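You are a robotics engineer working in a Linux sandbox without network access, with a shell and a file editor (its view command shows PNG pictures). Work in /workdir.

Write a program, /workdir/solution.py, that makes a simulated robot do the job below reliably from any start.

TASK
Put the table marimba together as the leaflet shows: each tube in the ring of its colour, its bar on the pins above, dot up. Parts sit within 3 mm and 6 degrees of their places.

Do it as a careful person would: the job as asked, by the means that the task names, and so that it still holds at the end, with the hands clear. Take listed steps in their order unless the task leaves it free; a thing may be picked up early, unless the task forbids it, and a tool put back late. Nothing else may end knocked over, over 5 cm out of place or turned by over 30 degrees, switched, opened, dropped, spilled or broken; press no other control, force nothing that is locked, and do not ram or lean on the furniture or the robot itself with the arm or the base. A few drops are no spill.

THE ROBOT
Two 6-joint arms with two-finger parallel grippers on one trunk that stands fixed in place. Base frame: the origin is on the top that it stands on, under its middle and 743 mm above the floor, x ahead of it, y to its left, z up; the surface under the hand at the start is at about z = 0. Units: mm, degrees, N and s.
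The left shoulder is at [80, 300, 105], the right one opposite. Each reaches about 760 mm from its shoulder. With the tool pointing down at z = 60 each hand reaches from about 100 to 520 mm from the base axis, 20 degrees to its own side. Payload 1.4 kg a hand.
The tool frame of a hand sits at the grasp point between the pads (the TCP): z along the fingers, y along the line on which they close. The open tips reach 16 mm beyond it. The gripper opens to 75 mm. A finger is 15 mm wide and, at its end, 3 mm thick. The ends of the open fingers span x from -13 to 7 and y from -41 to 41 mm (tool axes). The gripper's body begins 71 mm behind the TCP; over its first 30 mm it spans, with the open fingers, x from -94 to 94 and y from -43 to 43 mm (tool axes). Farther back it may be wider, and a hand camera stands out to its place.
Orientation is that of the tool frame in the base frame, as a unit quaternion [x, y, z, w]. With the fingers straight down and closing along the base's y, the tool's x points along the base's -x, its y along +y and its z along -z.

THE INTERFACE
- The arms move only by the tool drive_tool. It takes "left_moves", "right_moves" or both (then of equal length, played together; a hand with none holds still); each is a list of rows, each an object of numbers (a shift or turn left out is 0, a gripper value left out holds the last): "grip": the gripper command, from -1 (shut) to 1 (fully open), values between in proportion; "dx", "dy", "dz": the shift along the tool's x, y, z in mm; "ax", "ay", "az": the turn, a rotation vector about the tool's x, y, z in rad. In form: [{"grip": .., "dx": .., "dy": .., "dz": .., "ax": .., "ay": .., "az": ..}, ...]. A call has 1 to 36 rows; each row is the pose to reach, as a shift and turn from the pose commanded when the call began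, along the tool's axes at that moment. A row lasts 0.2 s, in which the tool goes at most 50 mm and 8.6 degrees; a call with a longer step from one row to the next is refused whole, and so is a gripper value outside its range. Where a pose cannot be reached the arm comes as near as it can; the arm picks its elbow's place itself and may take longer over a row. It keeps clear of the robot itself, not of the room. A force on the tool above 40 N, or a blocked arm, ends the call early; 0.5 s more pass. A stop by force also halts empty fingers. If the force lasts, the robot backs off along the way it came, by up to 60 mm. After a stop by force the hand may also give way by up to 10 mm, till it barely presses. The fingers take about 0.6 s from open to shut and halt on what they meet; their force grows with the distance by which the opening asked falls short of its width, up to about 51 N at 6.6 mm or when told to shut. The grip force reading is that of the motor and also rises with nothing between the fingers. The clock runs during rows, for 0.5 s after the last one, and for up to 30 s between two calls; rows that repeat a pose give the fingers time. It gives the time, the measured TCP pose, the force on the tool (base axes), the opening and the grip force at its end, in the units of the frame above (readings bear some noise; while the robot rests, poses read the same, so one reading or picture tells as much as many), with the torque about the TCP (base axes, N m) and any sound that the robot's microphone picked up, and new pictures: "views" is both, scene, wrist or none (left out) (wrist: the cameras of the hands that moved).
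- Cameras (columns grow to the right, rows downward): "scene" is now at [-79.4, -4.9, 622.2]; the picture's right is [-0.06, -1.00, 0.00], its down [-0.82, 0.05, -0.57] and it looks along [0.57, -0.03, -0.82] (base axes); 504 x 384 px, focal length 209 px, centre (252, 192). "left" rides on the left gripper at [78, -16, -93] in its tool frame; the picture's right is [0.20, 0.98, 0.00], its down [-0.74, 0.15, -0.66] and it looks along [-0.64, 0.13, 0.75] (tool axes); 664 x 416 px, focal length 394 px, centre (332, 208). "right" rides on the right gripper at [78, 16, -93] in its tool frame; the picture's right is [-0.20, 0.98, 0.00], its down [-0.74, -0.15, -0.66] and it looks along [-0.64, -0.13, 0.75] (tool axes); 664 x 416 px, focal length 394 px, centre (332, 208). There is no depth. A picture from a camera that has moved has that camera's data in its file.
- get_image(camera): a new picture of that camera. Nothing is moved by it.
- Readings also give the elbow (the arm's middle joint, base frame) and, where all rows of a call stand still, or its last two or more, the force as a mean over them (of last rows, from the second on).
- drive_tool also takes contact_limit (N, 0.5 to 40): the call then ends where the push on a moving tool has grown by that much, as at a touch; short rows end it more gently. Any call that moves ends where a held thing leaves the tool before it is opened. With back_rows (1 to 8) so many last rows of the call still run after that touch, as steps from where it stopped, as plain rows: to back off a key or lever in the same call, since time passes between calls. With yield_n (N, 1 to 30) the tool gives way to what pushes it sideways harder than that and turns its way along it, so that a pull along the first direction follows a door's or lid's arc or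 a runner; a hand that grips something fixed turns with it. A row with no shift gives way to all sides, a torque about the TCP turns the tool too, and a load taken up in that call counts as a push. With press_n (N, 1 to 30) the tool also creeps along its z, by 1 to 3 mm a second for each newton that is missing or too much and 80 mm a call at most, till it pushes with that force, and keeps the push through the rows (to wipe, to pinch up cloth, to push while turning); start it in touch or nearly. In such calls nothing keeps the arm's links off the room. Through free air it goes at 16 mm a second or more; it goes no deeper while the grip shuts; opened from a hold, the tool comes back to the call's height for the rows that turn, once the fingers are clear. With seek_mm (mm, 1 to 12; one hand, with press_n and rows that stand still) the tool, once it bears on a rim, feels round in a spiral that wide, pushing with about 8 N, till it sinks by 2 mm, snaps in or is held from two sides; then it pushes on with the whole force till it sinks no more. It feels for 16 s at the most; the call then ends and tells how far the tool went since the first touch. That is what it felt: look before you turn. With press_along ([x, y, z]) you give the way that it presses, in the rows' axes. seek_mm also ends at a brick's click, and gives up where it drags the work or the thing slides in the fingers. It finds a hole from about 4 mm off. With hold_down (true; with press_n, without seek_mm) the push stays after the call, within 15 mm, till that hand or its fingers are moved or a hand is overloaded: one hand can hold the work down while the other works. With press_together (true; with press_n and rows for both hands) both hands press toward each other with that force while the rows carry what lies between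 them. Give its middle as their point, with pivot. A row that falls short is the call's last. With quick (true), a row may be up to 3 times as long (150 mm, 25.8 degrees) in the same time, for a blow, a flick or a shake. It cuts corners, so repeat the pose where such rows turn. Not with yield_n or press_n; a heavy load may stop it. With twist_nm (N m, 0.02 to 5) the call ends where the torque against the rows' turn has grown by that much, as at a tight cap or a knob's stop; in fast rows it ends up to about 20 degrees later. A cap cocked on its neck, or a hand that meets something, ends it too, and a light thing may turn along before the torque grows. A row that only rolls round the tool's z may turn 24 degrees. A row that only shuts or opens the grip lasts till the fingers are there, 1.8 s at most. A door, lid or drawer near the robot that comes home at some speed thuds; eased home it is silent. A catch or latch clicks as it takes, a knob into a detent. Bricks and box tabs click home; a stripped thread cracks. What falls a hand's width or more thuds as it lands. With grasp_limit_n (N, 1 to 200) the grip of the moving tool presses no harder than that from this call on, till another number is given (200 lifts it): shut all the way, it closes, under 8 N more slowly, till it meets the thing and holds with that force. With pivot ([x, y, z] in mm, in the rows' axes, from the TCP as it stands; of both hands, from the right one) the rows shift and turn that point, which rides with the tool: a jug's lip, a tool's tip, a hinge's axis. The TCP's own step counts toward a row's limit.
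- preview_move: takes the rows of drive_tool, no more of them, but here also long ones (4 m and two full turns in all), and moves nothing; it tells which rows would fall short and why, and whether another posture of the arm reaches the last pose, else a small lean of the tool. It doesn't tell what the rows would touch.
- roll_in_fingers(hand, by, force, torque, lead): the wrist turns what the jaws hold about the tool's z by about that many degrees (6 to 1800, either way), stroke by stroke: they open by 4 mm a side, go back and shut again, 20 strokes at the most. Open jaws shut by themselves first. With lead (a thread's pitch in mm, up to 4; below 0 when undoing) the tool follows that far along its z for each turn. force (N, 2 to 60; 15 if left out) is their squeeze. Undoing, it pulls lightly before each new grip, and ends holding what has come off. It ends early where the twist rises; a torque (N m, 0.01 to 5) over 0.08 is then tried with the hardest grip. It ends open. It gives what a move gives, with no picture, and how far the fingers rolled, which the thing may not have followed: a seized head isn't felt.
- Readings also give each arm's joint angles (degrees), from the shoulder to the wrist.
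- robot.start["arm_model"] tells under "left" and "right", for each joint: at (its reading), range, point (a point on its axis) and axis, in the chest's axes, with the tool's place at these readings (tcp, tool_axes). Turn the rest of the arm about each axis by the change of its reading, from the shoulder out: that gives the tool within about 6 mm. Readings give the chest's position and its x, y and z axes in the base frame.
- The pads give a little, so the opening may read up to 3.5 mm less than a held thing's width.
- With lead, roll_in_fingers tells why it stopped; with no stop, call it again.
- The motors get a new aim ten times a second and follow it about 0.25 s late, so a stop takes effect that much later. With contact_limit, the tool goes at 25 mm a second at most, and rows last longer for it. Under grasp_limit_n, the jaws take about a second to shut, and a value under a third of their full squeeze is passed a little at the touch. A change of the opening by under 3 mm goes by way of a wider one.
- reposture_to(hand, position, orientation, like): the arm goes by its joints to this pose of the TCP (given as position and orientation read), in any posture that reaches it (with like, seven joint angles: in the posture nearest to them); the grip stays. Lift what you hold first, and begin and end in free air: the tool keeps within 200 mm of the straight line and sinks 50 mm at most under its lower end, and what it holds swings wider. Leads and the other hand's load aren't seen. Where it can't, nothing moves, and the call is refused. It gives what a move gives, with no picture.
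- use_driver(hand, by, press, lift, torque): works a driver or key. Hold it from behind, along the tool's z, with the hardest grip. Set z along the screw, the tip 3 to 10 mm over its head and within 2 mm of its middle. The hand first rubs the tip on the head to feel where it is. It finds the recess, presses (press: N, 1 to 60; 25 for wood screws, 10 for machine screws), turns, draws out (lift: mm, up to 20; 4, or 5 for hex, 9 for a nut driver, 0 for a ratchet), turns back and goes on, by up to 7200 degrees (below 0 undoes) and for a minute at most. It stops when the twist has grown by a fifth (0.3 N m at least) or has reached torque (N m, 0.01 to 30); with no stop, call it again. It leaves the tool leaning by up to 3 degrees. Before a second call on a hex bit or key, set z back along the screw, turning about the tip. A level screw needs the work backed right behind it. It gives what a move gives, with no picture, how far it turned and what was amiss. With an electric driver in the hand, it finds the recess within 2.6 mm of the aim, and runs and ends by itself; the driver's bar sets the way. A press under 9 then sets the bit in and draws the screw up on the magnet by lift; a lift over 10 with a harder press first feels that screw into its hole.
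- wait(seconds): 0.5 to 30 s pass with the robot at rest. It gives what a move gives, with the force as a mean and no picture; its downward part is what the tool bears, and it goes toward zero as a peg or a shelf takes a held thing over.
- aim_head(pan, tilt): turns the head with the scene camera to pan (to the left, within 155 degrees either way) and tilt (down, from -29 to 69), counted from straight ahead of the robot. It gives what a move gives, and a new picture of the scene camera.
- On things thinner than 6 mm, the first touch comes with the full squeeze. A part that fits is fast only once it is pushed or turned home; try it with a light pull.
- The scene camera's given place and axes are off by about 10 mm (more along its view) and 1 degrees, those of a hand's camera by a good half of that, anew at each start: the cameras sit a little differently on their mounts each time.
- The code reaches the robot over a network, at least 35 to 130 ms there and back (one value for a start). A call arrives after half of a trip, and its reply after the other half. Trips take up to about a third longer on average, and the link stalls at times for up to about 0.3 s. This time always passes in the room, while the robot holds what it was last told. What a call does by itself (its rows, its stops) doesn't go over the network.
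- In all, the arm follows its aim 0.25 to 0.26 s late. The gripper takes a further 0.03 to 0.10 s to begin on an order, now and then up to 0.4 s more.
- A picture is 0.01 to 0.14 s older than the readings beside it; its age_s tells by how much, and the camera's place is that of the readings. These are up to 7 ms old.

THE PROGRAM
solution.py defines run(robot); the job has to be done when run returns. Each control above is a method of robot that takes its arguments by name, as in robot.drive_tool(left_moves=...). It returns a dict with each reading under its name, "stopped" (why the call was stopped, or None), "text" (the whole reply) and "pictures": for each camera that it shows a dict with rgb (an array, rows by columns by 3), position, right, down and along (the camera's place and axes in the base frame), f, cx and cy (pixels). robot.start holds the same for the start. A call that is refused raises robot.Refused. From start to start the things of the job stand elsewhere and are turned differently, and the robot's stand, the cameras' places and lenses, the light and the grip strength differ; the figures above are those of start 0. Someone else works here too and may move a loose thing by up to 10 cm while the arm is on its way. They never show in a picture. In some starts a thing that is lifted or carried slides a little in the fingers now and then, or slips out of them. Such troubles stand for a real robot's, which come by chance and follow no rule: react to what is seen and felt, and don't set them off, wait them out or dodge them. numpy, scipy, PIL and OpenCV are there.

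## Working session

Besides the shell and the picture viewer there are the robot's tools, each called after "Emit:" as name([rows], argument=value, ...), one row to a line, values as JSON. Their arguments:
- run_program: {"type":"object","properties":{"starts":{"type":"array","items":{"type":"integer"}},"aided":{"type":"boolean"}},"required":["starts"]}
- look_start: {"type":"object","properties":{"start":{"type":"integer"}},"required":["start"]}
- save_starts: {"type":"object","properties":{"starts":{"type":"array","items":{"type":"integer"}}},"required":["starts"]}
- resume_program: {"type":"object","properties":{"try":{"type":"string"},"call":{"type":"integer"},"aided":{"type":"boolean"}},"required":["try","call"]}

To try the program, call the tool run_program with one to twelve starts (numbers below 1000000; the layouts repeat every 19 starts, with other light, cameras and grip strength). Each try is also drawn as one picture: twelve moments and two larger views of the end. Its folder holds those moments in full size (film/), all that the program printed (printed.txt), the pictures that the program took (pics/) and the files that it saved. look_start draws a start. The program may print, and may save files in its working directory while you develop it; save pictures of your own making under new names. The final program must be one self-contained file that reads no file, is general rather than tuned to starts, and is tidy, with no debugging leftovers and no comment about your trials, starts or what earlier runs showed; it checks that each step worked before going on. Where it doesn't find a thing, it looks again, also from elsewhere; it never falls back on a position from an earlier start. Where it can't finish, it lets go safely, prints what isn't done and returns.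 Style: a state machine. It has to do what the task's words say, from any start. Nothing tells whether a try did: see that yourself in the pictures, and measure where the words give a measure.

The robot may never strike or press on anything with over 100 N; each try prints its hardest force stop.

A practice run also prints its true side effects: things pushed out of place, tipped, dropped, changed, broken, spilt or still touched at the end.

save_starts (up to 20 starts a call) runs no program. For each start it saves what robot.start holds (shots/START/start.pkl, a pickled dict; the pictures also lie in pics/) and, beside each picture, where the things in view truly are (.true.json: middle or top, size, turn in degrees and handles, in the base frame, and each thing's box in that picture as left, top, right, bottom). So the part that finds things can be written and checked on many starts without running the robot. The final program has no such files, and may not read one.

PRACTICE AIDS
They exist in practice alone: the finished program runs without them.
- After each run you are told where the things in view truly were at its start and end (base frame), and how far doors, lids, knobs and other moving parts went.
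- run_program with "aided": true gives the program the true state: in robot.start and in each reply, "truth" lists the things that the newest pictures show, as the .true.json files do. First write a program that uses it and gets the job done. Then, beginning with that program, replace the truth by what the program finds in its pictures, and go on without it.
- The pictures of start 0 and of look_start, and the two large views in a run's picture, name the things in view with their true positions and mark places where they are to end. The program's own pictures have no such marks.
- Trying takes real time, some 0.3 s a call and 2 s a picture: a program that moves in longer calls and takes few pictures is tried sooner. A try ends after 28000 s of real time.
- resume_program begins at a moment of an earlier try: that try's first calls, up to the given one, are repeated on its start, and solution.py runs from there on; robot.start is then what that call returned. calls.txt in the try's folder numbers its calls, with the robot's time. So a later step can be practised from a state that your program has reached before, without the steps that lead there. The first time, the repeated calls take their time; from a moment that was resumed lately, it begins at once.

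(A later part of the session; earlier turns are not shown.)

```bash
cd /workdir; cat src/65_planner.py
```

```text
# An errand takes a part to a spot on the table or, for None, to its seat. The open tool comes to approach,
# and shuts on the width, which brings it to grasp (both in the part's axes).
Errand = namedtuple("Errand", "cost part arm grasp approach opening width spot")
# A drag leads the frame through poses with the tool at grasp (the frame's axes).
Drag = namedtuple("Drag", "cost arm grasp poses")
LAST_RESORT, DEAD_END = 55.0, 200.0
NO_ERRAND, NO_DRAG = Errand(np.inf, *[None] * 7), Drag(np.inf, *[None] * 3)


def plain_errand(cost, part, arm, g, approach, spot=None):
    return Errand(cost, part, arm, part.grasps[g], approach, part.opening(approach), part.width, spot)


def cheapest(options):
    return min(options, key=lambda option: option.cost)


def shortened(path, clear):
    """The path without the postures that can be skipped."""
    kept = [0]
    while kept[-1] < len(path) - 1:
        skips = (n for n in range(len(path) - 1, kept[-1] + 1, -1) if clear(path[[kept[-1], n]]))
        kept.append(next(skips, kept[-1] + 1))
    return path[kept]


class Planner:
    """Chooses arms, grasps, spots and viewpoints. Costs tell how awkward they are."""

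    HAND_POINTS = np.array([(0, 0, 0), (-90, 0, -70), (0, 60, -70)], float)

    def __init__(self, work):
        self.work, self.rng = work, np.random.default_rng(0)
        self.snags = []

    def snag_costs(self, tools):
        """Costs that keep the hand away from the poses in which a grasp has failed."""
        offsets = (apply(tools, self.HAND_POINTS) - apply(snag, self.HAND_POINTS) for snag in self.snags)
        return sum(25 * np.exp(-(np.linalg.norm(offset, axis=-1).max(axis=-1) / 35) ** 2) for offset in offsets)

    def picking(self, arm, part, place, *ignored, slanted=True):
        """For each grasp: the cost of taking the part from a place, and the tool's best pose in the part's axes."""
        obstacles = self.work.obstacles(arm, part, *ignored)
        best, approaches = np.full(len(part.grasps), np.inf), part.grasps.copy()
        for slant, slant_cost in part.slants if slanted else part.slants[:1]:
            index = np.flatnonzero(best > slant_cost + 1)
            centres = pose(part.grasps[index, :3, 3])
            tools = part.spins[:, None] @ centres @ slant @ inverse(centres) @ part.grasps[index]
            at = place @ tools
            stretch = np.array([at, at @ pose(-STAND_OFF * Z), pose(30 * Z) @ at])
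            costs = stretch_costs(arm, stretch, obstacles, part.opening(slant)) + slant_cost + self.snag_costs(at)
            better = costs.min(axis=0) < best[index]
            best[index[better]] = costs.min(axis=0)[better]
            approaches[index[better]] = tools[costs.argmin(axis=0), np.arange(len(index))][better]
        return best, approaches

    def seating(self, arm, part, grasps, frame, rough=False):
        """For each grasp: the cost of seating the part, and its best spin."""
        at = frame @ part.seat @ part.spins[:, None] @ grasps
        stretch = np.array([pose((part.entry + HOVER) * Z) @ at, pose(part.release(grasps)[:, None] * Z) @ at])
        obstacles = None
        if not rough:
            earlier = self.work.parts[:self.work.parts.index(part)]
            inside = [solid for other in earlier for solid in moved(other.seat, other.solids)] + Frame.solids
            obstacles = self.work.obstacles(arm, self.work.frame, part, *earlier) + moved(frame, inside)
        costs = stretch_costs(arm, stretch, obstacles, RELEASE_OPENING, -1.0) + (tilt_of(grasps) / 25) ** 2
        costs = np.where(part.release(grasps) < 26, costs, np.inf)
        if not rough:
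            lens = arm.outlook()
            Q = apply(inverse(stretch[0] @ arm.camera.local) @ frame, LANDMARKS)
            costs += 6 * np.exp(-(lens.open_at(lens.project(Q)) & (Q[..., 2] > 30)).sum(axis=-1) / 3)
        return costs.min(axis=0), part.spins[costs.argmin(axis=0)]

    def seat_costs(self, part, frame, rough=False):
        return np.array([self.seating(arm, part, part.grasps, frame, rough)[0] for arm in self.work.arms]) + part.grasp_costs

    def direct(self, part):
        """The errand that takes the part straight to its seat."""
        seats, options = self.seat_costs(part, self.work.frame.place()), [NO_ERRAND]
        for arm, seat in zip(self.work.arms, seats):
            costs, approaches = self.picking(arm, part, part.place())
            g = (costs + seat).argmin()
            options.append(plain_errand(costs[g] + seat[g], part, arm, g, approaches[g]))
        return cheapest(options)

    def free_spots(self, part, rests, avoid):
        """Poses for the part on bare table, always drawn in the same order, and how crowded each is."""
        work, table, rng = self.work, self.work.table, np.random.default_rng(0)
        room = table.room(table.seen & ~table.bare) * table.within(np.array(work.footholds))
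        cells = rng.permutation(table.GRID.reshape(-1, 3))
        yaws, ways = rng.uniform(0, 360, len(cells)), rng.integers(len(rests), size=len(cells))
        index = np.flatnonzero(table.at(table.bare & (room > 35), cells))[:2000]
        spots = flat_pose(*cells[index].T, yaws[index]) @ rests[ways[index]]
        points = apply(spots, part.balls[:, :3])
        obstacles = MAST + work.fences + work.solids(part) + avoid + [s for arm in work.arms for s in arm_foot(arm)]
        gaps = (clearance(points, obstacles, 110.0) - part.balls[:, 3]).min(axis=1)
        free = (gaps > 30) & (table.at(room, points).min(axis=1) > 30)
        return spots[free], 3 * np.clip(1 - gaps[free] / 90, 0, 1)

    def relay(self, part, frame, avoid):
        """The first errand on the easiest way, by spots on the table, to the seat in the frame at that pose."""
        arms, best = self.work.arms, NO_ERRAND
        picks = [self.picking(arm, part, part.place()) for arm in arms]
        first = np.array([costs for costs, _ in picks]) + part.grasp_costs / 2
        seats = self.seat_costs(part, frame)
        spots, crowding = self.free_spots(part, part.rests[:1] if part.upright() else part.rests, avoid)
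        holds = []
        for n in range(1, min(len(spots), 240) + 1):
            if np.isinf(first.min()) or best.cost < 12 + n / 5:
                break
            holds.append([self.picking(arm, part, spots[n - 1], slanted=False)[0] for arm in arms])
            if n % 40 == 0 or n == len(spots):
                there = np.array(holds).reshape(n, -1)
                hops = np.array([(there + costs + np.tile(part.grasp_costs, 2) / 2).min(axis=1) for costs in there]) + 6
                onward = np.minimum((there + seats.ravel()).min(axis=1), DEAD_END) + crowding[:n]
                for _ in range(3):
                    onward = np.minimum(onward, (hops + onward).min(axis=1) + crowding[:n])
                costs = first + np.array(holds) + onward[:, None, None]
                k, a, g = np.unravel_index(costs.argmin(), costs.shape)
                best = plain_errand(costs[k, a, g], part, arms[a], g, picks[a][1][g], spots[k])
        return best

    def rescue(self, part):
        """The errand that gets hold of a badly lying part in any way, with the fingers barely open."""
        options = [NO_ERRAND]
        for arm, (grasps, width) in itertools.product(self.work.arms, part.last_resorts()):
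            at, opening = part.place() @ grasps, width + 9
            stretch = np.array([at @ pose(-back * Z) for back in (0, 20, 45, STAND_OFF)] + [pose(30 * Z) @ at])
            costs = stretch_costs(arm, stretch, self.work.obstacles(arm, part), opening, -1.0, 1.0) + self.snag_costs(at)
            costs += LAST_RESORT + part.looseness(grasps)
            g = costs.argmin()
            options.append(Errand(costs[g], part, arm, grasps[g], grasps[g], opening, width, None))
        return cheapest(options)

    def make_room(self, part):
        """The errand that takes away one of the neighbours which keep both hands from the part."""
        work, points = self.work, apply(part.place(), part.balls[:, :3])
        neighbours = sorted(set(work.loose()) - {part}, key=lambda other: clearance(points, other.obstacles(), 200.0).min())
        for n in range(1, min(len(neighbours), 4) + 1):
            then = min(self.picking(arm, part, part.place(), *neighbours[:n])[0].min() for arm in work.arms)
            if then < 25:
                keep_free = [cylinder(*part.place()[:2, 3], 0, 100, 120)]
                errand = cheapest(self.relay(other, work.frame.place(), keep_free) for other in neighbours[:n])
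                return errand._replace(cost=LAST_RESORT + then + errand.cost)
        return NO_ERRAND

    def setting_down(self, arm, spot):
        """The pose for what the arm holds: the spot if that can be reached, else a free one, else where it came from."""
        part = arm.load
        spots, costs = (values[:120] for values in self.free_spots(part, part.rests, []))
        costs = costs + 10 * (spots[:, 2, 2] < 0.9)
        if spot is not None:
            spots, costs = np.r_[[spot], spots], np.r_[-20, costs]
        places, leaning = part.layings(spots)
        at = places @ inverse(part.local)
        stretch = np.array([at, at @ pose(-40 * Z), pose(30 * Z) @ at])
        costs = costs[:, None] + leaning + self.snag_costs(at)
        costs = costs + stretch_costs(arm, stretch, self.work.obstacles(arm), arm.opening + 14, most_askew=0.7)
        if not np.isfinite(costs).any():
            return part.last_seen
        return places[np.unravel_index(costs.argmin(), costs.shape)]

    def turning_over(self, arm):
        """The tool's poses that lay a bar, held from its underside, on a free spot with its dot up, and the spot."""
        part = arm.load
        spots, crowding = (values[:100] for values in self.free_spots(part, part.rests[:1], []))
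        spots, crowding = (spots[:, None] @ part.spins).reshape(-1, 4, 4), np.repeat(crowding, 2)
        arcs, steepness = part.topplings(inverse(part.local))
        arcs = spots[:, None] @ arcs[:, None]
        stretch = np.r_[arcs[::-1], [arcs[-1] @ pose(-40 * Z), pose(30 * Z) @ arcs[0]]]
        costs = stretch_costs(arm, stretch, self.work.obstacles(arm), arm.opening + 14, most_askew=0.5)
        costs += crowding[:, None] + steepness
        if not np.isfinite(costs).any():
            return None, None
        k, way = np.unravel_index(costs.argmin(), costs.shape)
        return arcs[:, k, way], spots[k]

    def reach_cost(self, frame):
        """How awkward the worst of the seats that are left would be with the frame at that pose."""
        loose = self.work.loose()
        bars = [part for part in loose if isinstance(part, Bar)]
        return max(self.seat_costs(part, frame, rough=True).min() for part in {loose[0], *bars[::2], loose[-1]})

    def swept(self, poses):
        return [solid for T in poses for solid in moved(T, [box((-END_OUT, -END_HALF, 0), (END_OUT, END_HALF, PIN_Z))])]

    def in_the_way(self, poses):
        """The parts that the frame would meet."""
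        first, later = self.swept(poses[:1]), self.swept(poses[1:])
        gaps = {part: [(clearance(apply(part.place(), part.balls[:, :3]), solids) - part.balls[:, 3]).min()
                       for solids in (first, later)] for part in self.work.loose()}
        return [part for part, (now, then) in gaps.items() if then < min(20, now - 3)]

    def drag(self):
        """The least pull at an end board that brings every seat within easy reach."""
        work, table, start = self.work, self.work.table, self.work.frame.place()
        room = table.room(table.seen & ~table.bare)
        fixed = MAST + work.fences + [solid for arm in work.arms for solid in arm_foot(arm)]
        best = NO_DRAG
        for end, swerve in itertools.product((1, -1), range(-105, 106, 15)):
            poses = trail(start, end, yaw_of(start) + 90 * (1 - end) + swerve, 15)
            points = apply(poses, FOOTPRINT)
            gaps = np.minimum(clearance(points, fixed), table.at(room, points)).min(axis=1)
            grasps = np.array([flat_pose(end * HANDLE, 0, 0, side) @ pinch(0 * Z, pitch, 0 * Z)
                               for side in (90, -90) for pitch in range(-20, 41, 10)])
            grasps = pose((SHELF_Z + 2.5 - tip_height(grasps))[:, None] * Z) @ grasps
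            for n in range(2, len(poses)):
                stretch = np.r_[poses[:n + 1, None] @ grasps, poses[[0, n], None] @ grasps @ pose(-35 * Z)]
                obstacles = [work.obstacles(arm, work.frame, *work.frame.seated) for arm in work.arms]
                holds = np.array([stretch_costs(arm, stretch, solids, BOARD_OPENING) for arm, solids in zip(work.arms, obstacles)])
                cost = holds.min() / 2 + n / 4 + abs(swerve) / 90 + 1.5 * len(self.in_the_way(poses[:n + 1]))
                if gaps[n] < min(22, gaps[0] - 6) or cost >= best.cost:
                    break
                a, g = np.unravel_index(holds.argmin(), holds.shape)
                best = cheapest([best, Drag(cost + 2 * self.reach_cost(poses[n]), work.arms[a], grasps[g], poses[:n + 1])])
        return best

    def candidate_paths(self, arm, goal):
        """The straight way and many that rise or swerve, the shortest first.

        A load is best kept level, low and in the open.
        """
        ends, n = np.array([arm.q, goal]), 400
        sizes = np.r_[0, self.rng.uniform(0.05, 1, n - 1)][:, None, None]
        rises = self.rng.uniform((0, -40, -30, -20, 0, 0), (0, 0, 20, 10, 0, 0), (n, 2, 6))
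        swerves = self.rng.normal(size=(n, 3, 6)) * (10, 15, 15, 15, 20, 20)
        swerves *= self.rng.random((n, 3, 1)) < [[0.2], [0.5], [0.2]]
        vias = ends + sizes * rises
        vias = np.stack([vias[:, 0], vias.mean(axis=1), vias[:, 1]], axis=1) + sizes * swerves
        vias = np.clip(vias, np.minimum(arm.chain.low + 3, ends.min(axis=0)), np.maximum(arm.chain.high - 3, ends.max(axis=0)))
        paths = np.concatenate([np.tile(ends[0], (n, 1, 1)), vias, np.tile(ends[1], (n, 1, 1))], axis=1)
        costs = travel_cost(paths[:, 1:], paths[:, :-1]).sum(axis=1) + sway(arm, vias).max(axis=1)
        if arm.load:
            points = arm.tool(vias)[..., :3, 3]
            costs += (points[..., 2] / 4 - clearance(points, self.work.fences, 170.0) / 2).mean(axis=1)
        return paths[np.argsort(costs)]

    def winding_path(self, arm, goal, clear):
        """A way found by growing a tree of clear steps from either end, or None."""
        trees, bounds = ([[arm.q]], [[goal]]), np.array([arm.q, goal, arm.PARKED])
        low = np.maximum(bounds.min(axis=0) - (20, 40, 30, 30, 20, 30), arm.chain.low)
        high = np.minimum(bounds.max(axis=0) + (20, 10, 30, 10, 20, 30), arm.chain.high)

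        def nearest(tree, q):
            return tree[travel_cost(np.array([way[-1] for way in tree]), q).argmin()]

        for n in range(3000):
            target = self.rng.uniform(low, high)
            way = nearest(trees[n % 2], target)
            step = way[-1] + (target - way[-1]) * min(1, self.rng.uniform(5, 35) / travel_cost(way[-1], target))
            if clear([way[-1], step]):
                trees[n % 2].append(way + [step])
                other = nearest(trees[1 - n % 2], step)
                if clear([step, other[-1]]):
                    path = np.array(way + [step] + other[::-1])
                    return shortened(path[::-1] if n % 2 else path, clear)
        return None

    def path(self, arm, goal):
        """Postures that lead to the goal clear of everything and above whatever may be on the table, or None."""
        obstacles, ends = self.work.obstacles(arm), np.array([arm.q, goal])
        standing = [TUBE_LENGTHS[part.index] for part in self.work.loose() if isinstance(part, Tube) and part is not arm.load]
        end_gaps, end_heights = room_for(arm, ends, obstacles, arm.opening, arm.load)
        end_tips = arm.tool(ends)[:, :3, 3]

        def clear(path, wanted=15, slope=0.05, floor=40):
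            q = densified(path, 2.5)
            if arm.chain.margin(q).min() < min(2.0, arm.chain.margin(ends).min()) - 0.1:
                return False
            away = np.linalg.norm(arm.tool(q)[:, None, :3, 3] - end_tips, axis=2)
            gaps, heights = room_for(arm, q, obstacles, arm.opening, arm.load)
            return (np.all(gaps > np.minimum(wanted, (end_gaps - 3 + slope * away).min(axis=1)))
                    and np.all(heights > np.minimum(floor, (end_heights - 3 + 2 * slope * away).min(axis=1))))

        paths = self.candidate_paths(arm, goal)
        for demands in ((30, 0.2, 20 + max([35] + standing)), ()):
            for path in paths:
                if clear(path, *demands):
                    return path
        return self.winding_path(arm, goal, clear)

    def lookouts(self, arm, points, weights, then=None, roll=(-110, 110), height=135.0):
        """Safe postures from which the hand's camera sees much of the points, best first: (gain, posture)."""
        q = self.rng.uniform((-115, -45, 25, 10, 35, roll[0]), (130, 55, 140, 85, 145, roll[1]), (5000, 6))
        if then is not None:
            q[2000:] = then + self.rng.normal(size=(3000, 6)) * (12, 18, 18, 20, 20, 30)
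        q = q[(arm.chain.margin(q) > 3) & (np.abs(arm.chain.tool(q)[:, 2, 3] - height - 130) < 130) & (sway(arm, q) < 22)]
        cameras = arm.tool(q) @ arm.camera.local
        seen = sharpness(cameras, arm.outlook(), points)
        detours = travel_cost(arm.q, q) / 1000 + (0 if then is None else travel_cost(q, then) / 120)
        order = np.argsort(-(seen @ weights) * np.exp(-detours))[:400]
        obstacles = self.work.obstacles(arm)
        gaps, heights = room_for(arm, q[order], obstacles, arm.opening, arm.load)
        order = order[(gaps > 40) & (heights > height)][:30]
        screens = MAST + moved(self.work.frame.place(), FRAME_SOLIDS) + arm_foot(arm)
        gains = [(seen[i] * ~hidden(cameras[i, :3, 3], points, screens)) @ weights * np.exp(-detours[i]) for i in order]
        return sorted(zip(gains, q[order]), key=lambda option: -option[0])
```

```bash
cd /workdir; cat src/47_things.py; sed -n 55,80p src/20_fit.py; sed -n 1,20p src/37_table.py; sed -n 1,14p src/55_plan.py; sed -n 1,30p src/30_models.py; grep -n force src/50_arm.py
```

```text
# ---------------------------------------------------------------- the things of the job

PICK_OPENING, RELEASE_OPENING, BOARD_OPENING = 50.0, 46.0, 32.0


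def resting(T, shift, degrees):
    """The covariance, in its own axes, of a thing that rests on the table in the pose T."""
    return carried(pose(rotation=T[:3, :3].T), spread((shift, shift, 0.3), (0.05, 0.05, degrees)))


def pinch(point, pitch, spot):
    """The tool, tipped about its closing line, with the spot between its pads at the point."""
    return pose(point) @ turned(Y, 180 - pitch) @ pose(-np.array(spot))


def around(axis, points, spins, depths):
    """Tool poses in the axes of a long thing: at points on its axis, from the sides, with the fingertips past it."""
    upright = turned(Y, 90.0 * axis[2])
    tools = np.array([upright @ pinch(0 * Z, pitch, (0, 0, 16 - depth)) @ turned(Z, way)
                      for pitch in np.arange(-48, 49, 12.0) for depth in depths for way in (0.0, 180.0)])
    return (pose(points)[:, None, None] @ turned(axis, spins)[:, None] @ tools).reshape(-1, 4, 4)


def about(point, T):
    return pose(point) @ T @ pose(-point)


def tip_height(tool):
    """The height of the fingertips' lowest corner."""
    return apply(tool, [(7, 0, 16), (-5, 0, 16), (-17, 0, 2)])[..., 2].min(axis=-1)


class Thing(Body):
    """A rigid thing with its solids and its edges. found tells whether its pose is known."""

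    found, last_seen = False, None

    def lose(self):
        if self.found:
            self.found, self.last_seen = False, self.place()

    def stays_at(self, T):
        now = self.place()
        return self.found and np.linalg.norm(now[:3, 3] - T[:3, 3]) < 20 and angle_between(now[:3, 2], T[:3, 2]) < 8

    def obstacles(self):
        return moved(self.place(), self.solids) if self.found else []

    def slack(self):
        """The covariance of a push that the thing may have had."""
        if self.parent is None:
            return resting(self.local, 10, 7) + (0 if self.upright() else spread(6, 6))
        if isinstance(self.parent, Frame):
            return spread(5, 5)
        return carried(inverse(self.local), spread((6, 1, 6), (3, 8, 4)))

    def upright(self):
        return True

    def shows_its_colour(self, picture, T):
        """Whether the picture has the right colours for the thing at that pose; None if it does not tell."""
        return True


class Frame(Thing):
    name, solids = "frame", FRAME_SOLIDS + PINS

    def __init__(self, belief):
        super().__init__(belief)
        self.seated = []

    def obstacles(self):
        """While the frame is lost, all the room where it may be counts."""
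        if self.found or self.last_seen is None:
            return super().obstacles()
        return moved(self.last_seen, [box((-END_OUT - 100, -END_HALF - 100, 0), (END_OUT + 100, END_HALF + 100, PIN_Z))])

    def edges(self, eye):
        """Its own edges and, counting less, those of the parts in it."""
        models = [frame_edges(eye)]
        for part in self.seated:
            model = placed(part.local, part.edges(apply(inverse(part.local), eye)))
            models.append(model._replace(length=0.3 * model.length))
        return joined(models)


class Part(Thing):
    """A tube or a bar.

    rests are its poses on the table, the proper one first. grasps are tool poses in its axes, spins
    the turns that leave it as it is, and slants the ways in which the closing fingers may stand
    askew, each with a cost. seat is its pose in the frame; it enters the seat at the height entry
    over that, and the points keys lead the way.
    """

    width = 2 * BAR_HALF

    def __init__(self, belief, index):
        super().__init__(belief)
        self.index, self.name = index, f"{COLOURS[index]} {type(self).__name__.lower()}"

    def upright(self):
        """Whether the part rests on the table the right way up."""
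        return self.place()[2, 2] > 0.995 and abs(self.place()[2, 3] - self.rests[0, 2, 3]) < 3

    def rests_like(self, T, eye):
        """The poses of rest on the table that look much like T from the eye."""
        middle = self.balls[:, :3].mean(axis=0)
        for rest in self.rests:
            change = angle_between(rest[:3, 2], Z) - angle_between(T[:3, 2], Z)
            if abs(change) < 20:
                ray = apply(T, middle) - eye
                point = eye + ray * (apply(rest, middle)[2] - eye[2]) / ray[2]
                yield pose(point, turn(unit(np.cross(Z, T[:3, 2])), change) @ T[:3, :3]) @ pose(-middle)

    def looseness(self, grasps):
        """A cost for holding the part far from its middle, or with the very fingertips."""
        reach = apply(inverse(grasps), self.balls[:, :3].mean(axis=0))
        return (reach[:, 0] / 25) ** 2 + np.maximum(reach[:, 2], 0) / 8

    def in_seat(self):
        """Whether the part, riding on the frame, is well within what the task allows."""
        off = inverse(self.seat) @ self.local
        return np.linalg.norm(off[:3, 3]) < 2.8 and angle_between(off[:3, 2], Z) < 4.5

    def upside_down(self):
        return False

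    def painted(self, picture, T, points):
        paint = paint_at(picture, T, points)
        return None if paint is None else paint == self.index


class Tube(Part):
    spins, slants = turned(Z, np.arange(0, 360, 10.0)), [(np.eye(4), 0)]
    deep = [pinch(-COLLAR_HEIGHT / 2 * Z, pitch, (-6, 0, -6)) for pitch in np.arange(-50, 66, 5.0)]
    shallow = [pinch(-COLLAR_HEIGHT / 2 * Z, pitch, (-3, 0, 2)) for pitch in np.arange(-112.5, 113, 7.5)]
    grasps, grasp_costs = np.array(deep + shallow), np.r_[np.zeros(len(deep)), np.full(len(shallow), 3.0)]

    def __init__(self, belief, index):
        super().__init__(belief, index)
        length = TUBE_LENGTHS[index]
        slope = np.degrees((COLLAR_RADIUS - TUBE_RADIUS) / (length - 15))
        self.rests = np.array([pose(length * Z), pose((length / 2, 0, COLLAR_RADIUS + 0.6)) @ turned(Y, 90 - slope)])
        self.seat = pose((seat_x(index), 0, SHELF_Z + COLLAR_RISE))
        self.entry, self.keys = length - COLLAR_RISE, np.array([-length * Z])
        self.solids = [cylinder(0, 0, -COLLAR_HEIGHT, 0, COLLAR_RADIUS), cylinder(0, 0, -length, 0, TUBE_RADIUS)]
        self.balls = np.array([[0, 0, -z, TUBE_RADIUS] for z in np.linspace(8, length - TUBE_RADIUS, 5)])

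    def edges(self, eye):
        return tube_edges(eye, self.index)

    def shows_its_colour(self, picture, T):
        return self.painted(picture, T, collar_swatch(inverse(T)[:3, 3]))

    def opening(self, approach):
        return PICK_OPENING

    def release(self, grasps):
        """How high over its seat the part is let go, so that the fingertips stay off the frame."""
        return np.maximum(0, 2.5 - COLLAR_RISE - tip_height(grasps))

    def last_resorts(self):
        """More grasps, for a part that lies badly, in groups with the width that they take."""
        spins, body = np.arange(0, 360, 10.0), np.linspace(10 - TUBE_LENGTHS[self.index], -26, 5)[:, None] * Z
        return [(around(Z, body, spins, (3, 6, 11)), 2 * TUBE_RADIUS),
                (around(Z, [-COLLAR_HEIGHT / 2 * Z], spins, (3, 6, 11)), self.width)]

    def layings(self, spots):
        """The poses in which the part may be let go to end up at each spot, and their costs."""
        return spots[:, None] @ self.spins, 0

    def fallen(self, picture, table, camera):
        """Guesses at the part's pose if it has fallen. The picture table is blind to all known things."""
        yield from spot_fallen_tubes(table, camera, self.index, 21)
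        yield from spot_fallen_tubes(picture, camera, self.index, SHELF_Z + 21)


class Bar(Part):
    spins = turned(Z, np.array([0.0, 180.0]))
    slants = [(pose(abs(lean) / 3 * Z, turn(Z, yaw) @ turn(X, lean)), abs(yaw) / 4 + abs(lean) / 3) for yaw, lean in
              [(0, 0), (0, 6), (0, -6), (12, 0), (-12, 0), (0, 11), (0, -11), (12, 6), (12, -6), (-12, 6), (-12, -6),
               (24, 0), (-24, 0), (24, 6), (24, -6), (-24, 6), (-24, -6)]]
    ways = np.array(list(itertools.product(np.arange(-25, 41, 5.0), np.arange(-60, 61, 12.0))))
    grasps = np.array([pinch((along, 0, 2.5 - BAR_THICK - tip_height(pinch(0 * Z, pitch, 0 * Z))), pitch, 0 * Z)
                       for pitch, along in ways])
    grasp_costs = ((ways[:, 1] + 4) / 20) ** 2
    rests = np.array([pose(BAR_THICK * Z), turned(X, 180.0)])

    def __init__(self, belief, index):
        super().__init__(belief, index)
        half = BAR_LENGTHS[index] / 2
        self.seat = flat_pose(seat_x(index), 0, RAIL_Z + BAR_THICK, 90)
        self.entry = PIN_Z - RAIL_Z
        self.keys = np.array([(side * NODE * 2 * half, 0, -BAR_THICK) for side in (1, -1)])
        self.solids = [box((-half, -BAR_HALF, -BAR_THICK), (half, BAR_HALF, 0))]
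        self.balls = np.array([[x, y, -7.5, 7.5] for x in np.linspace(7 - half, half - 7, 7) for y in (-11, 11)])

    def edges(self, eye):
        return bar_edges(eye, self.index)

    def shows_its_colour(self, picture, T):
        """The upper side has its dot, unless fingers hide it, and the underside is plain."""
        if isinstance(self.parent, Arm):
            return True
        rise = unit(inverse(T)[:3, 3])[2]
        if rise > 0.2:
            return self.painted(picture, T, DOT_SWATCH)
        uv = picture.project(apply(T, DOT_SWATCH + [[(x, 0, -BAR_THICK)] for x in (-24, 0, 24)]))
        if rise > -0.25 or not picture.open_at(uv).all():
            return None
        return bool(np.linalg.norm((0.5, -1, 0.5) @ picture.colours(uv).mean(axis=1)) < 6)

    def upside_down(self):
        return self.place()[2, 2] < -0.6

    def looseness(self, grasps):
        """A bar that has to be turned over is best held by one end, with the fingers pointing to the other."""
        if not self.upside_down():
            return super().looseness(grasps)
        along = grasps[:, 0, 3]
        return 30 - np.abs(along) / 4 + 20 * np.sign(along) * grasps[:, 0, 2] + 30 * np.abs(grasps[:, 2, 1])

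    def topplings(self, grasp):
        """Ways to lay down a bar that is held by an end from its underside: tool poses about its place of rest.

        The other end is pressed on the table, and the bar turns between the pads as the hand comes down.
        Each way has a cost for how steeply the bar stands at first.
        """
        end, pad = np.sign(grasp[0, 3]), apply(grasp, 9 * Z)
        foot = np.array([end * (5 - BAR_LENGTHS[self.index] / 2), 0, -BAR_THICK])
        slopes, pitches = np.array(list(itertools.product((72, 82, 92), (25, 0, -20)))).T
        share = np.linspace(0, 1, 8)[:, None]
        bar = about(foot, turned(Y, -end * (slopes + (5 - slopes) * share)))
        hand = about(pad, turned(Y, -end * share * (angle_between(grasp[:3, 2], -Z) - pitches)))
        return bar @ hand @ grasp, slopes / 4

    def opening(self, approach):
        return PICK_OPENING + 22 * abs(approach[0, 1])

    def release(self, grasps):
        return np.zeros(np.shape(grasps)[:-2])

    def last_resorts(self):
        points = [(x, 0, -BAR_THICK / 2) for x in np.arange(-60, 61, 15.0)]
        for roll in (0, 15, -15, 30, -30, 45, -45, 90):
            sides, corner = np.abs(turn(X, float(roll))[1, 1:]), np.abs(turn(X, float(roll))[2, 1:]) @ (BAR_HALF, -BAR_THICK / 2)
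            depths = np.array([4, 8]) + max(corner, 0) * (roll < 90)
            yield around(X, points, (roll, roll + 180.0), depths), sides @ (self.width, BAR_THICK)

    def layings(self, spots):
        leans = np.repeat(np.arange(-54, 55, 18.0), 2)
        places = spots[:, None] @ turned(X, leans) @ np.tile(self.spins, (7, 1, 1))
        places[..., 2, 3] -= apply(places, corners(self.solids[0]))[..., 2].min(axis=-1)
        return places, np.abs(leans) / 4

    def fallen(self, picture, table, camera):
        for index, T in itertools.chain(*(spot_bars(picture, camera, level + 25) for level in (0, SHELF_Z))):
            if index == self.index:
                yield from (T @ turned(X, roll) @ turned(Y, slope) for roll in (-40, 0, 40) for slope in (-18, 0, 18))
        for T in spot_undersides(picture, camera, BAR_LENGTHS[self.index]):
            yield from (T @ turned(X, roll) @ pose(BAR_THICK * Z) for roll in (150.0, 180.0, 210.0))
        for T in spot_strips(table, camera, 12, BAR_LENGTHS[self.index], self.width):
            yield from (T @ turned(X, 180.0) @ turned(Y, slope) for slope in (-12, 0, 12))
        for T in spot_strips(table, camera, BAR_HALF, BAR_LENGTHS[self.index], 24):
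            yield from (T @ pose(BAR_HALF * Z) @ turned(X, roll) @ pose(BAR_THICK / 2 * Z) for roll in (90.0, -90.0))
        foot = np.array([x, y, 0.0]) + radius * out
        parts.append(line(foot + low * Z, foot + high * Z, out, step, spacing))
    return joined(parts)


def to_lab(rgb):
    return cv2.cvtColor(np.asarray(rgb, np.float32) / 255, cv2.COLOR_RGB2Lab)


class Picture:
    """One picture with its lens. Poses handed to it are those of a thing in the camera's axes."""

    def __init__(self, shot, gains=np.ones(3)):
        self.rgb = np.clip((np.asarray(shot["rgb"]) + 8.0) * gains - 8, 0, 263 * gains.min() - 8).round().astype(np.uint8)
        self.size = np.array(self.rgb.shape[1::-1])
        self.f, self.centre = shot["f"], np.array([shot["cx"], shot["cy"]]) - 0.5
        axes = np.array([shot["right"], shot["down"], shot["along"]]).T
        self.told = pose(shot["position"], Rotation.from_matrix(axes).as_matrix())
        self.lab = cv2.GaussianBlur(to_lab(self.rgb) * LAB_WEIGHTS, (0, 0), 0.6)
        self.blind = np.zeros(self.rgb.shape[:2], np.uint8)
        self._slopes = {}

    def project(self, Q):
        return self.f * Q[..., :2] / np.maximum(Q[..., 2:], 1.0) + self.centre

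    def open_at(self, uv, border=3):


class Table:
    """What the scene camera shows of the table top, as maps on a grid."""

    STEP = 10.0
    GRID = np.stack(np.meshgrid(np.arange(-300, 1050, STEP), np.arange(-1000, 1000, STEP), 0, indexing="ij"), -1)[:, :, 0]

    def __init__(self):
        self.seen, self.bare, self.pale, self.wooden = np.zeros((4,) + self.GRID.shape[:2], bool)

    def read(self, picture, camera):
        colours = cv2.GaussianBlur(tints(picture.rgb), (0, 0), 0.6)
        Q = apply(inverse(camera), self.GRID)
        uv = picture.project(Q).astype(np.float32)
        seen = picture.open_at(uv) & (Q[..., 2] > 100)
        colours = cv2.remap(colours, uv, None, cv2.INTER_LINEAR)[seen]
        blue, bright = colours[:, 1] - colours[:, 0], colours[:, 2]
        self.seen |= seen
        self.bare[seen] = (blue > 0.14) & (colours[:, 1] > 0.02) & (bright > 3.9)


# ---------------------------------------------------------------- planning

STAND_OFF, HOVER, DRAG_STEP = 70.0, 5.0, 20.0
GUARD_HEIGHT, GUARD_RADIUS, GUARD_GAP = 45.0, 50.0, 10.0
HANDLE = (END_IN + END_OUT) / 2
FOOTPRINT = np.array([(x, y, 12) for x in np.linspace(-END_OUT, END_OUT, 12) for y in np.linspace(-END_HALF, END_HALF, 7)])
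LANDMARKS = np.array([(seat_x(i), side * rail_y(seat_x(i)), RAIL_Z) for i in range(5) for side in (-1, 0, 1)])
MAST = [cylinder(0, 0, 0, 70, 58)] + moved(pose(30 * X) @ turned(Y, -19), [cylinder(0, 0, 0, 620, 27)])
HEAD = [cylinder(-165, 0, 570, 720, 110)]


def arm_foot(arm, plate=14.0, radius=45.0):


# ---------------------------------------------------------------- what the things look like

def lab_of(*rgb):
    return to_lab([[rgb]])[0, 0].astype(float)


PAINT = (lab_of(215, 55, 50), lab_of(240, 120, 55), lab_of(230, 195, 60), lab_of(55, 145, 95), lab_of(50, 90, 180))
TABLE, SHELF, OAK = lab_of(85, 115, 160), lab_of(195, 140, 100), lab_of(185, 110, 45)
ROSEWOOD, FELT, BAMBOO = lab_of(150, 80, 50), lab_of(70, 68, 72), lab_of(165, 145, 95)
CREAM, BORE, HOLE = lab_of(225, 195, 135), lab_of(85, 60, 25), lab_of(40, 20, 15)
BRASS_STEP, FELT_STEP = np.array([0.0, -0.45, 1.0]), np.array([-1.6, -0.5, -0.4])


def seat_x(i):
    return PITCH * (i - 2)


def rail_y(x):
    return NODE * np.interp(x, (-10 * PITCH, 10 * PITCH), (BAR_LENGTHS[2] + 110, BAR_LENGTHS[2] - 110))


def frame_solids():
    """The shelf, and on each side a stretcher, an end board and a rail."""
    solids = [box((-END_IN, -SHELF_HALF, SHELF_Z - 18), (END_IN, SHELF_HALF, SHELF_Z))]
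    for side in (1, -1):
        solids.append(Solid(pose((0, side * 57, 20.5)), np.array([END_IN, 9, 9])))
        middle = side * (END_IN + END_OUT) / 2
        solids.append(Solid(pose((middle, 0, END_Z / 2)), np.array([(END_OUT - END_IN) / 2, END_HALF, END_Z / 2])))
72:        self.force = np.array(reply[self.side + "_contact_force"])
```

```bash
cd /workdir; cat src/60_workplace.py
```

```text
# ---------------------------------------------------------------- keeping track of everything

View = namedtuple("View", "camera picture")
Trial = namedtuple("Trial", "merit fit prior")


class Workplace:
    """The arms, the things and the table, as far as the pictures have shown them."""

    def __init__(self, robot):
        self.robot, self.belief = robot, Belief()
        self.arms = [Arm(robot, side, self.belief) for side in ("left", "right")]
        self.head = Body(self.belief)
        self.scene_camera = Body(self.belief, self.head, covariance=spread((8, 8, 14), 1.1))
        self.gains = white_balance(robot.start["pictures"]["scene"], FAR_TABLE_TINT)
        self.frame = Frame(self.belief)
        self.parts = [kind(self.belief, i) for kind in (Tube, Bar) for i in range(5)]
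        self.things = [self.frame] + self.parts
        self.table, self.fences, self.scenes = Table(), [], []
        self.footholds = [(0, 0, 0)] + [arm.chain.foot for arm in self.arms]

    def other(self, arm):
        return self.arms[arm is self.arms[0]]

    def loose(self):
        """The parts that are not yet in the frame, in the leaflet's order."""
        return [part for part in self.parts if part not in self.frame.seated]

    def solids(self, *but):
        return [solid for thing in self.things if thing not in but for solid in thing.obstacles()]

    def obstacles(self, arm, *but):
        """All that the arm has to keep clear of, with the other arm taken as parked."""
        other = self.other(arm)
        return MAST + HEAD + self.fences + arm_solids(other, other.PARKED) + self.solids(arm.load, *but)

    def hand_view(self, arm):
        picture = arm.picture()
        return View(arm.camera, picture.but(self.mask(arm.camera, picture, MAST + arm_solids(self.other(arm)))))

    def scene_view(self, pan, tilt):
        picture = Picture(self.robot.aim_head(pan=pan, tilt=tilt)["pictures"]["scene"], self.gains)
        self.head.local = picture.told
        robot = MAST + [solid for arm in self.arms for solid in arm_solids(arm)]
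        self.scenes.append(picture.but(self.mask(self.scene_camera, picture, robot)))
        return View(self.scene_camera, self.scenes[-1])

    @staticmethod
    def mask(camera, picture, solids, border=0):
        return picture.covered(inverse(camera.place()), [corners(solid) for solid in solids], border)

    def map_table(self):
        """Draws the table anew from the newest scene pictures."""
        self.table = Table()
        for picture in self.scenes:
            self.head.local = picture.told
            self.add_to_map(View(self.scene_camera, picture))

    def add_to_map(self, view):
        """Enters what a view shows of the table, leaving out what is known to stand on it."""
        self.table.read(view.picture.but(self.mask(*view, self.solids(), 4)), view.camera.place())

    def prospects(self, points):
        """For points over the table and over the frame, how likely a lost part is to be there."""
        table, grid = self.table, self.table.GRID
        top = np.where(table.top(np.array(self.footholds)), 1, 0.1 * ~table.seen)
        reach = np.min([np.linalg.norm(grid - arm.chain.foot, axis=-1) for arm in self.arms], axis=0)
        fixed = MAST + self.fences + [solid for arm in self.arms for solid in arm_foot(arm)]
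        free = (clearance(grid + 12 * Z, fixed + self.solids()) > 18) * np.clip((780 - reach) / 200, 0, 1)
        likely = np.where(table.seen, np.where(table.bare, 0.004, np.where(table.wooden, 1.0, 0.1)), 0.1)
        haunts = sum(np.exp(-0.5 * (np.linalg.norm((points - part.last_seen[:3, 3])[:, :2], axis=1) / 130) ** 2)
                     for part in self.parts if not part.found and part.last_seen is not None)
        on_table = table.at(cv2.blur(likely * top * free, (3, 3)), points)
        return np.where(points[:, 2] > SHELF_Z, 8 * haunts, on_table * (1 + 20 * haunts))

    def shape(self, thing):
        """The thing's edges that nothing else hides, as a function of the eye."""
        others = moved(inverse(thing.place()), self.solids(thing))

        def visible(eye):
            model = thing.edges(eye)
            return chosen(model, ~hidden(eye, model.points + 2 * unit(eye - model.points), others, 0.5))
        return visible

    def track(self, view, thing, least=GOOD_FIT):
        """Fits the thing where it is expected or close by. True if it is there, None if too little shows to tell."""
        camera, picture = view
        T, _, covariance = self.belief.expect(camera, thing)
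        shape = self.shape(thing)
        uv, _, weight, _ = picture.trace(shape(inverse(T)[:3, 3]), T)
        shown = picture.open_at(uv) & (weight > 0)
        if weight[shown].sum() < ENOUGH_EDGES:
            return None
        telling = shown.sum() > 0.3 * len(thing.edges(inverse(T)[:3, 3]).points)
        fit = picture.find(shape, T, covariance)
        change = to_twist(fit.pose @ inverse(T))
        strained = change @ np.linalg.solve(covariance, change) > 25
        if telling and (strained or fit.quality < 0.88):
            loose = picture.find(shape, T, covariance + carried(T, thing.slack()))
            if loose.quality > least + 0.1 and loose.support > (0.95 if strained else 1.12) * fit.support:
                far = np.linalg.norm(loose.pose[:3, 3] - T[:3, 3]) > 25
                if far and thing.shows_its_colour(picture, loose.pose) is False:
                    return False
                thing.doubt(thing.slack())
                fit, strained = loose, False
        if strained or fit.quality < least or fit.support < ENOUGH_EDGES / 2:
            return False if telling else None
        if thing.parent is None and not thing.upright() and thing.shows_its_colour(picture, fit.pose) is False:
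            return False
        self.belief.learn(camera, thing, fit)
        return True

    def track_load(self, view, part):
        """Fits a held part, which may have slid or swung between the pads."""
        arm, held = part.parent, part.local
        part.doubt(spread(0.15, 0.15))
        if self.track(view, part):
            return True
        slides = pose(np.outer(np.arange(-44, 17, 4.0), Z))
        for swings, least in (((-17, -8, 0, 8, 17), FAIR_FIT), ((-62, -50, -38, -27, 27, 38, 50, 62), SURE_FIT)):
            guesses = (about(8 * Z, turned(Y, swings))[:, None] @ slides @ held).reshape(-1, 4, 4)
            if self.confirm(view, part, self.trials(view, part, guesses, least, arm, part.slack())):
                return True
        part.put(arm, held, part.slack() / 4)
        return False

    def trials(self, view, thing, guesses, least=SURE_FIT, parent=None, doubt=None):
        """Fits a thing from each guess, and keeps the fits that show its edges and its colours.

        Unless a doubt is given, the thing rests on the table as guessed.
        """
        before, kept = (thing.parent, thing.local), []
        for guess in guesses:
            prior = parent, guess, resting(guess, 25, 6) if doubt is None else doubt
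            thing.put(*prior)
            T, _, covariance = self.belief.expect(view.camera, thing)
            fit = view.picture.refine(self.shape(thing), T, T, covariance, (9, 7, 5, 3, 2, 2))
            if fit.quality > least and fit.support > ENOUGH_EDGES and thing.shows_its_colour(view.picture, fit.pose):
                kept.append(Trial(fit.quality ** 3 * fit.support * (1.15 if doubt is None else 1), fit, prior))
        thing.parent, thing.local = before
        return kept

    def confirm(self, view, thing, trials):
        """Takes the best of the trials for the thing's pose."""
        if trials:
            best = max(trials, key=lambda trial: trial.merit)
            thing.put(*best.prior)
            self.belief.learn(view.camera, thing, best.fit)
            if not thing.found:
                self.footholds.append(thing.place()[:3, 3])
            thing.found = True
        return bool(trials)

    def find_frame(self, view, least=GOOD_FIT):
        covered = [part.index for part in self.frame.seated if isinstance(part, Bar)]
        self.frame.lose()
        guesses = spot_frame(view.picture, view.camera.place(), covered)
        return self.confirm(view, self.frame, self.trials(view, self.frame, guesses, least))

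    def find_parts(self, view):
        """Looks for the lost parts. One that was seen before may also be in its seat, or have fallen anywhere."""
        camera, table = view.camera.place(), view.picture.but(self.mask(*view, self.solids()))
        for spot, kind in ((spot_tubes, Tube), (spot_bars, Bar)):
            lost = [part for part in self.parts if isinstance(part, kind) and not part.found]
            spotted = list(spot(table, camera)) if lost else []
            for part in lost:
                guesses = [guess for index, guess in spotted if index == part.index]
                if part.last_seen is None:
                    self.confirm(view, part, self.trials(view, part, guesses))
                elif not self.confirm(view, part, self.trials(view, part, [part.seat], SURE_FIT, self.frame, spread(4, 4))):
                    guesses += [guess for guess in part.fallen(view.picture, table, camera)
                                if guess[2, 3] < 90 or clearance(guess[:3, 3], self.frame.obstacles()) < 55]
                    askew = self.trials(view, part, guesses, LOOSE_FIT, doubt=spread(10, 12))
                    rests = [T for trial in askew for T in part.rests_like(camera @ trial.fit.pose, camera[:3, 3])]
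                    self.confirm(view, part, askew + self.trials(view, part, rests, LOOSE_FIT))

    def scan(self, view):
        """Checks all that the picture shows, and looks in it for what is missing."""
        if self.track(view, self.frame) is False:
            self.find_parts(view)
            if self.track(view, self.frame) is False and not self.find_frame(view):
                raise Trouble("the frame is not where it was")
        for part in self.loose():
            free = part.found and part.parent in (None, self.frame)
            if free and self.well_seen(view, part) and self.track(view, part) is False:
                part.lose()
        self.find_parts(view)

    def well_seen(self, view, part):
        eye, points = view.camera.place()[:3, 3], part.place()[None, :3, 3]
        return (sharpness(view.camera.place(), view.picture, points)[0] > 0.3
                and not hidden(eye, points, self.solids(part), 10)[0])
```

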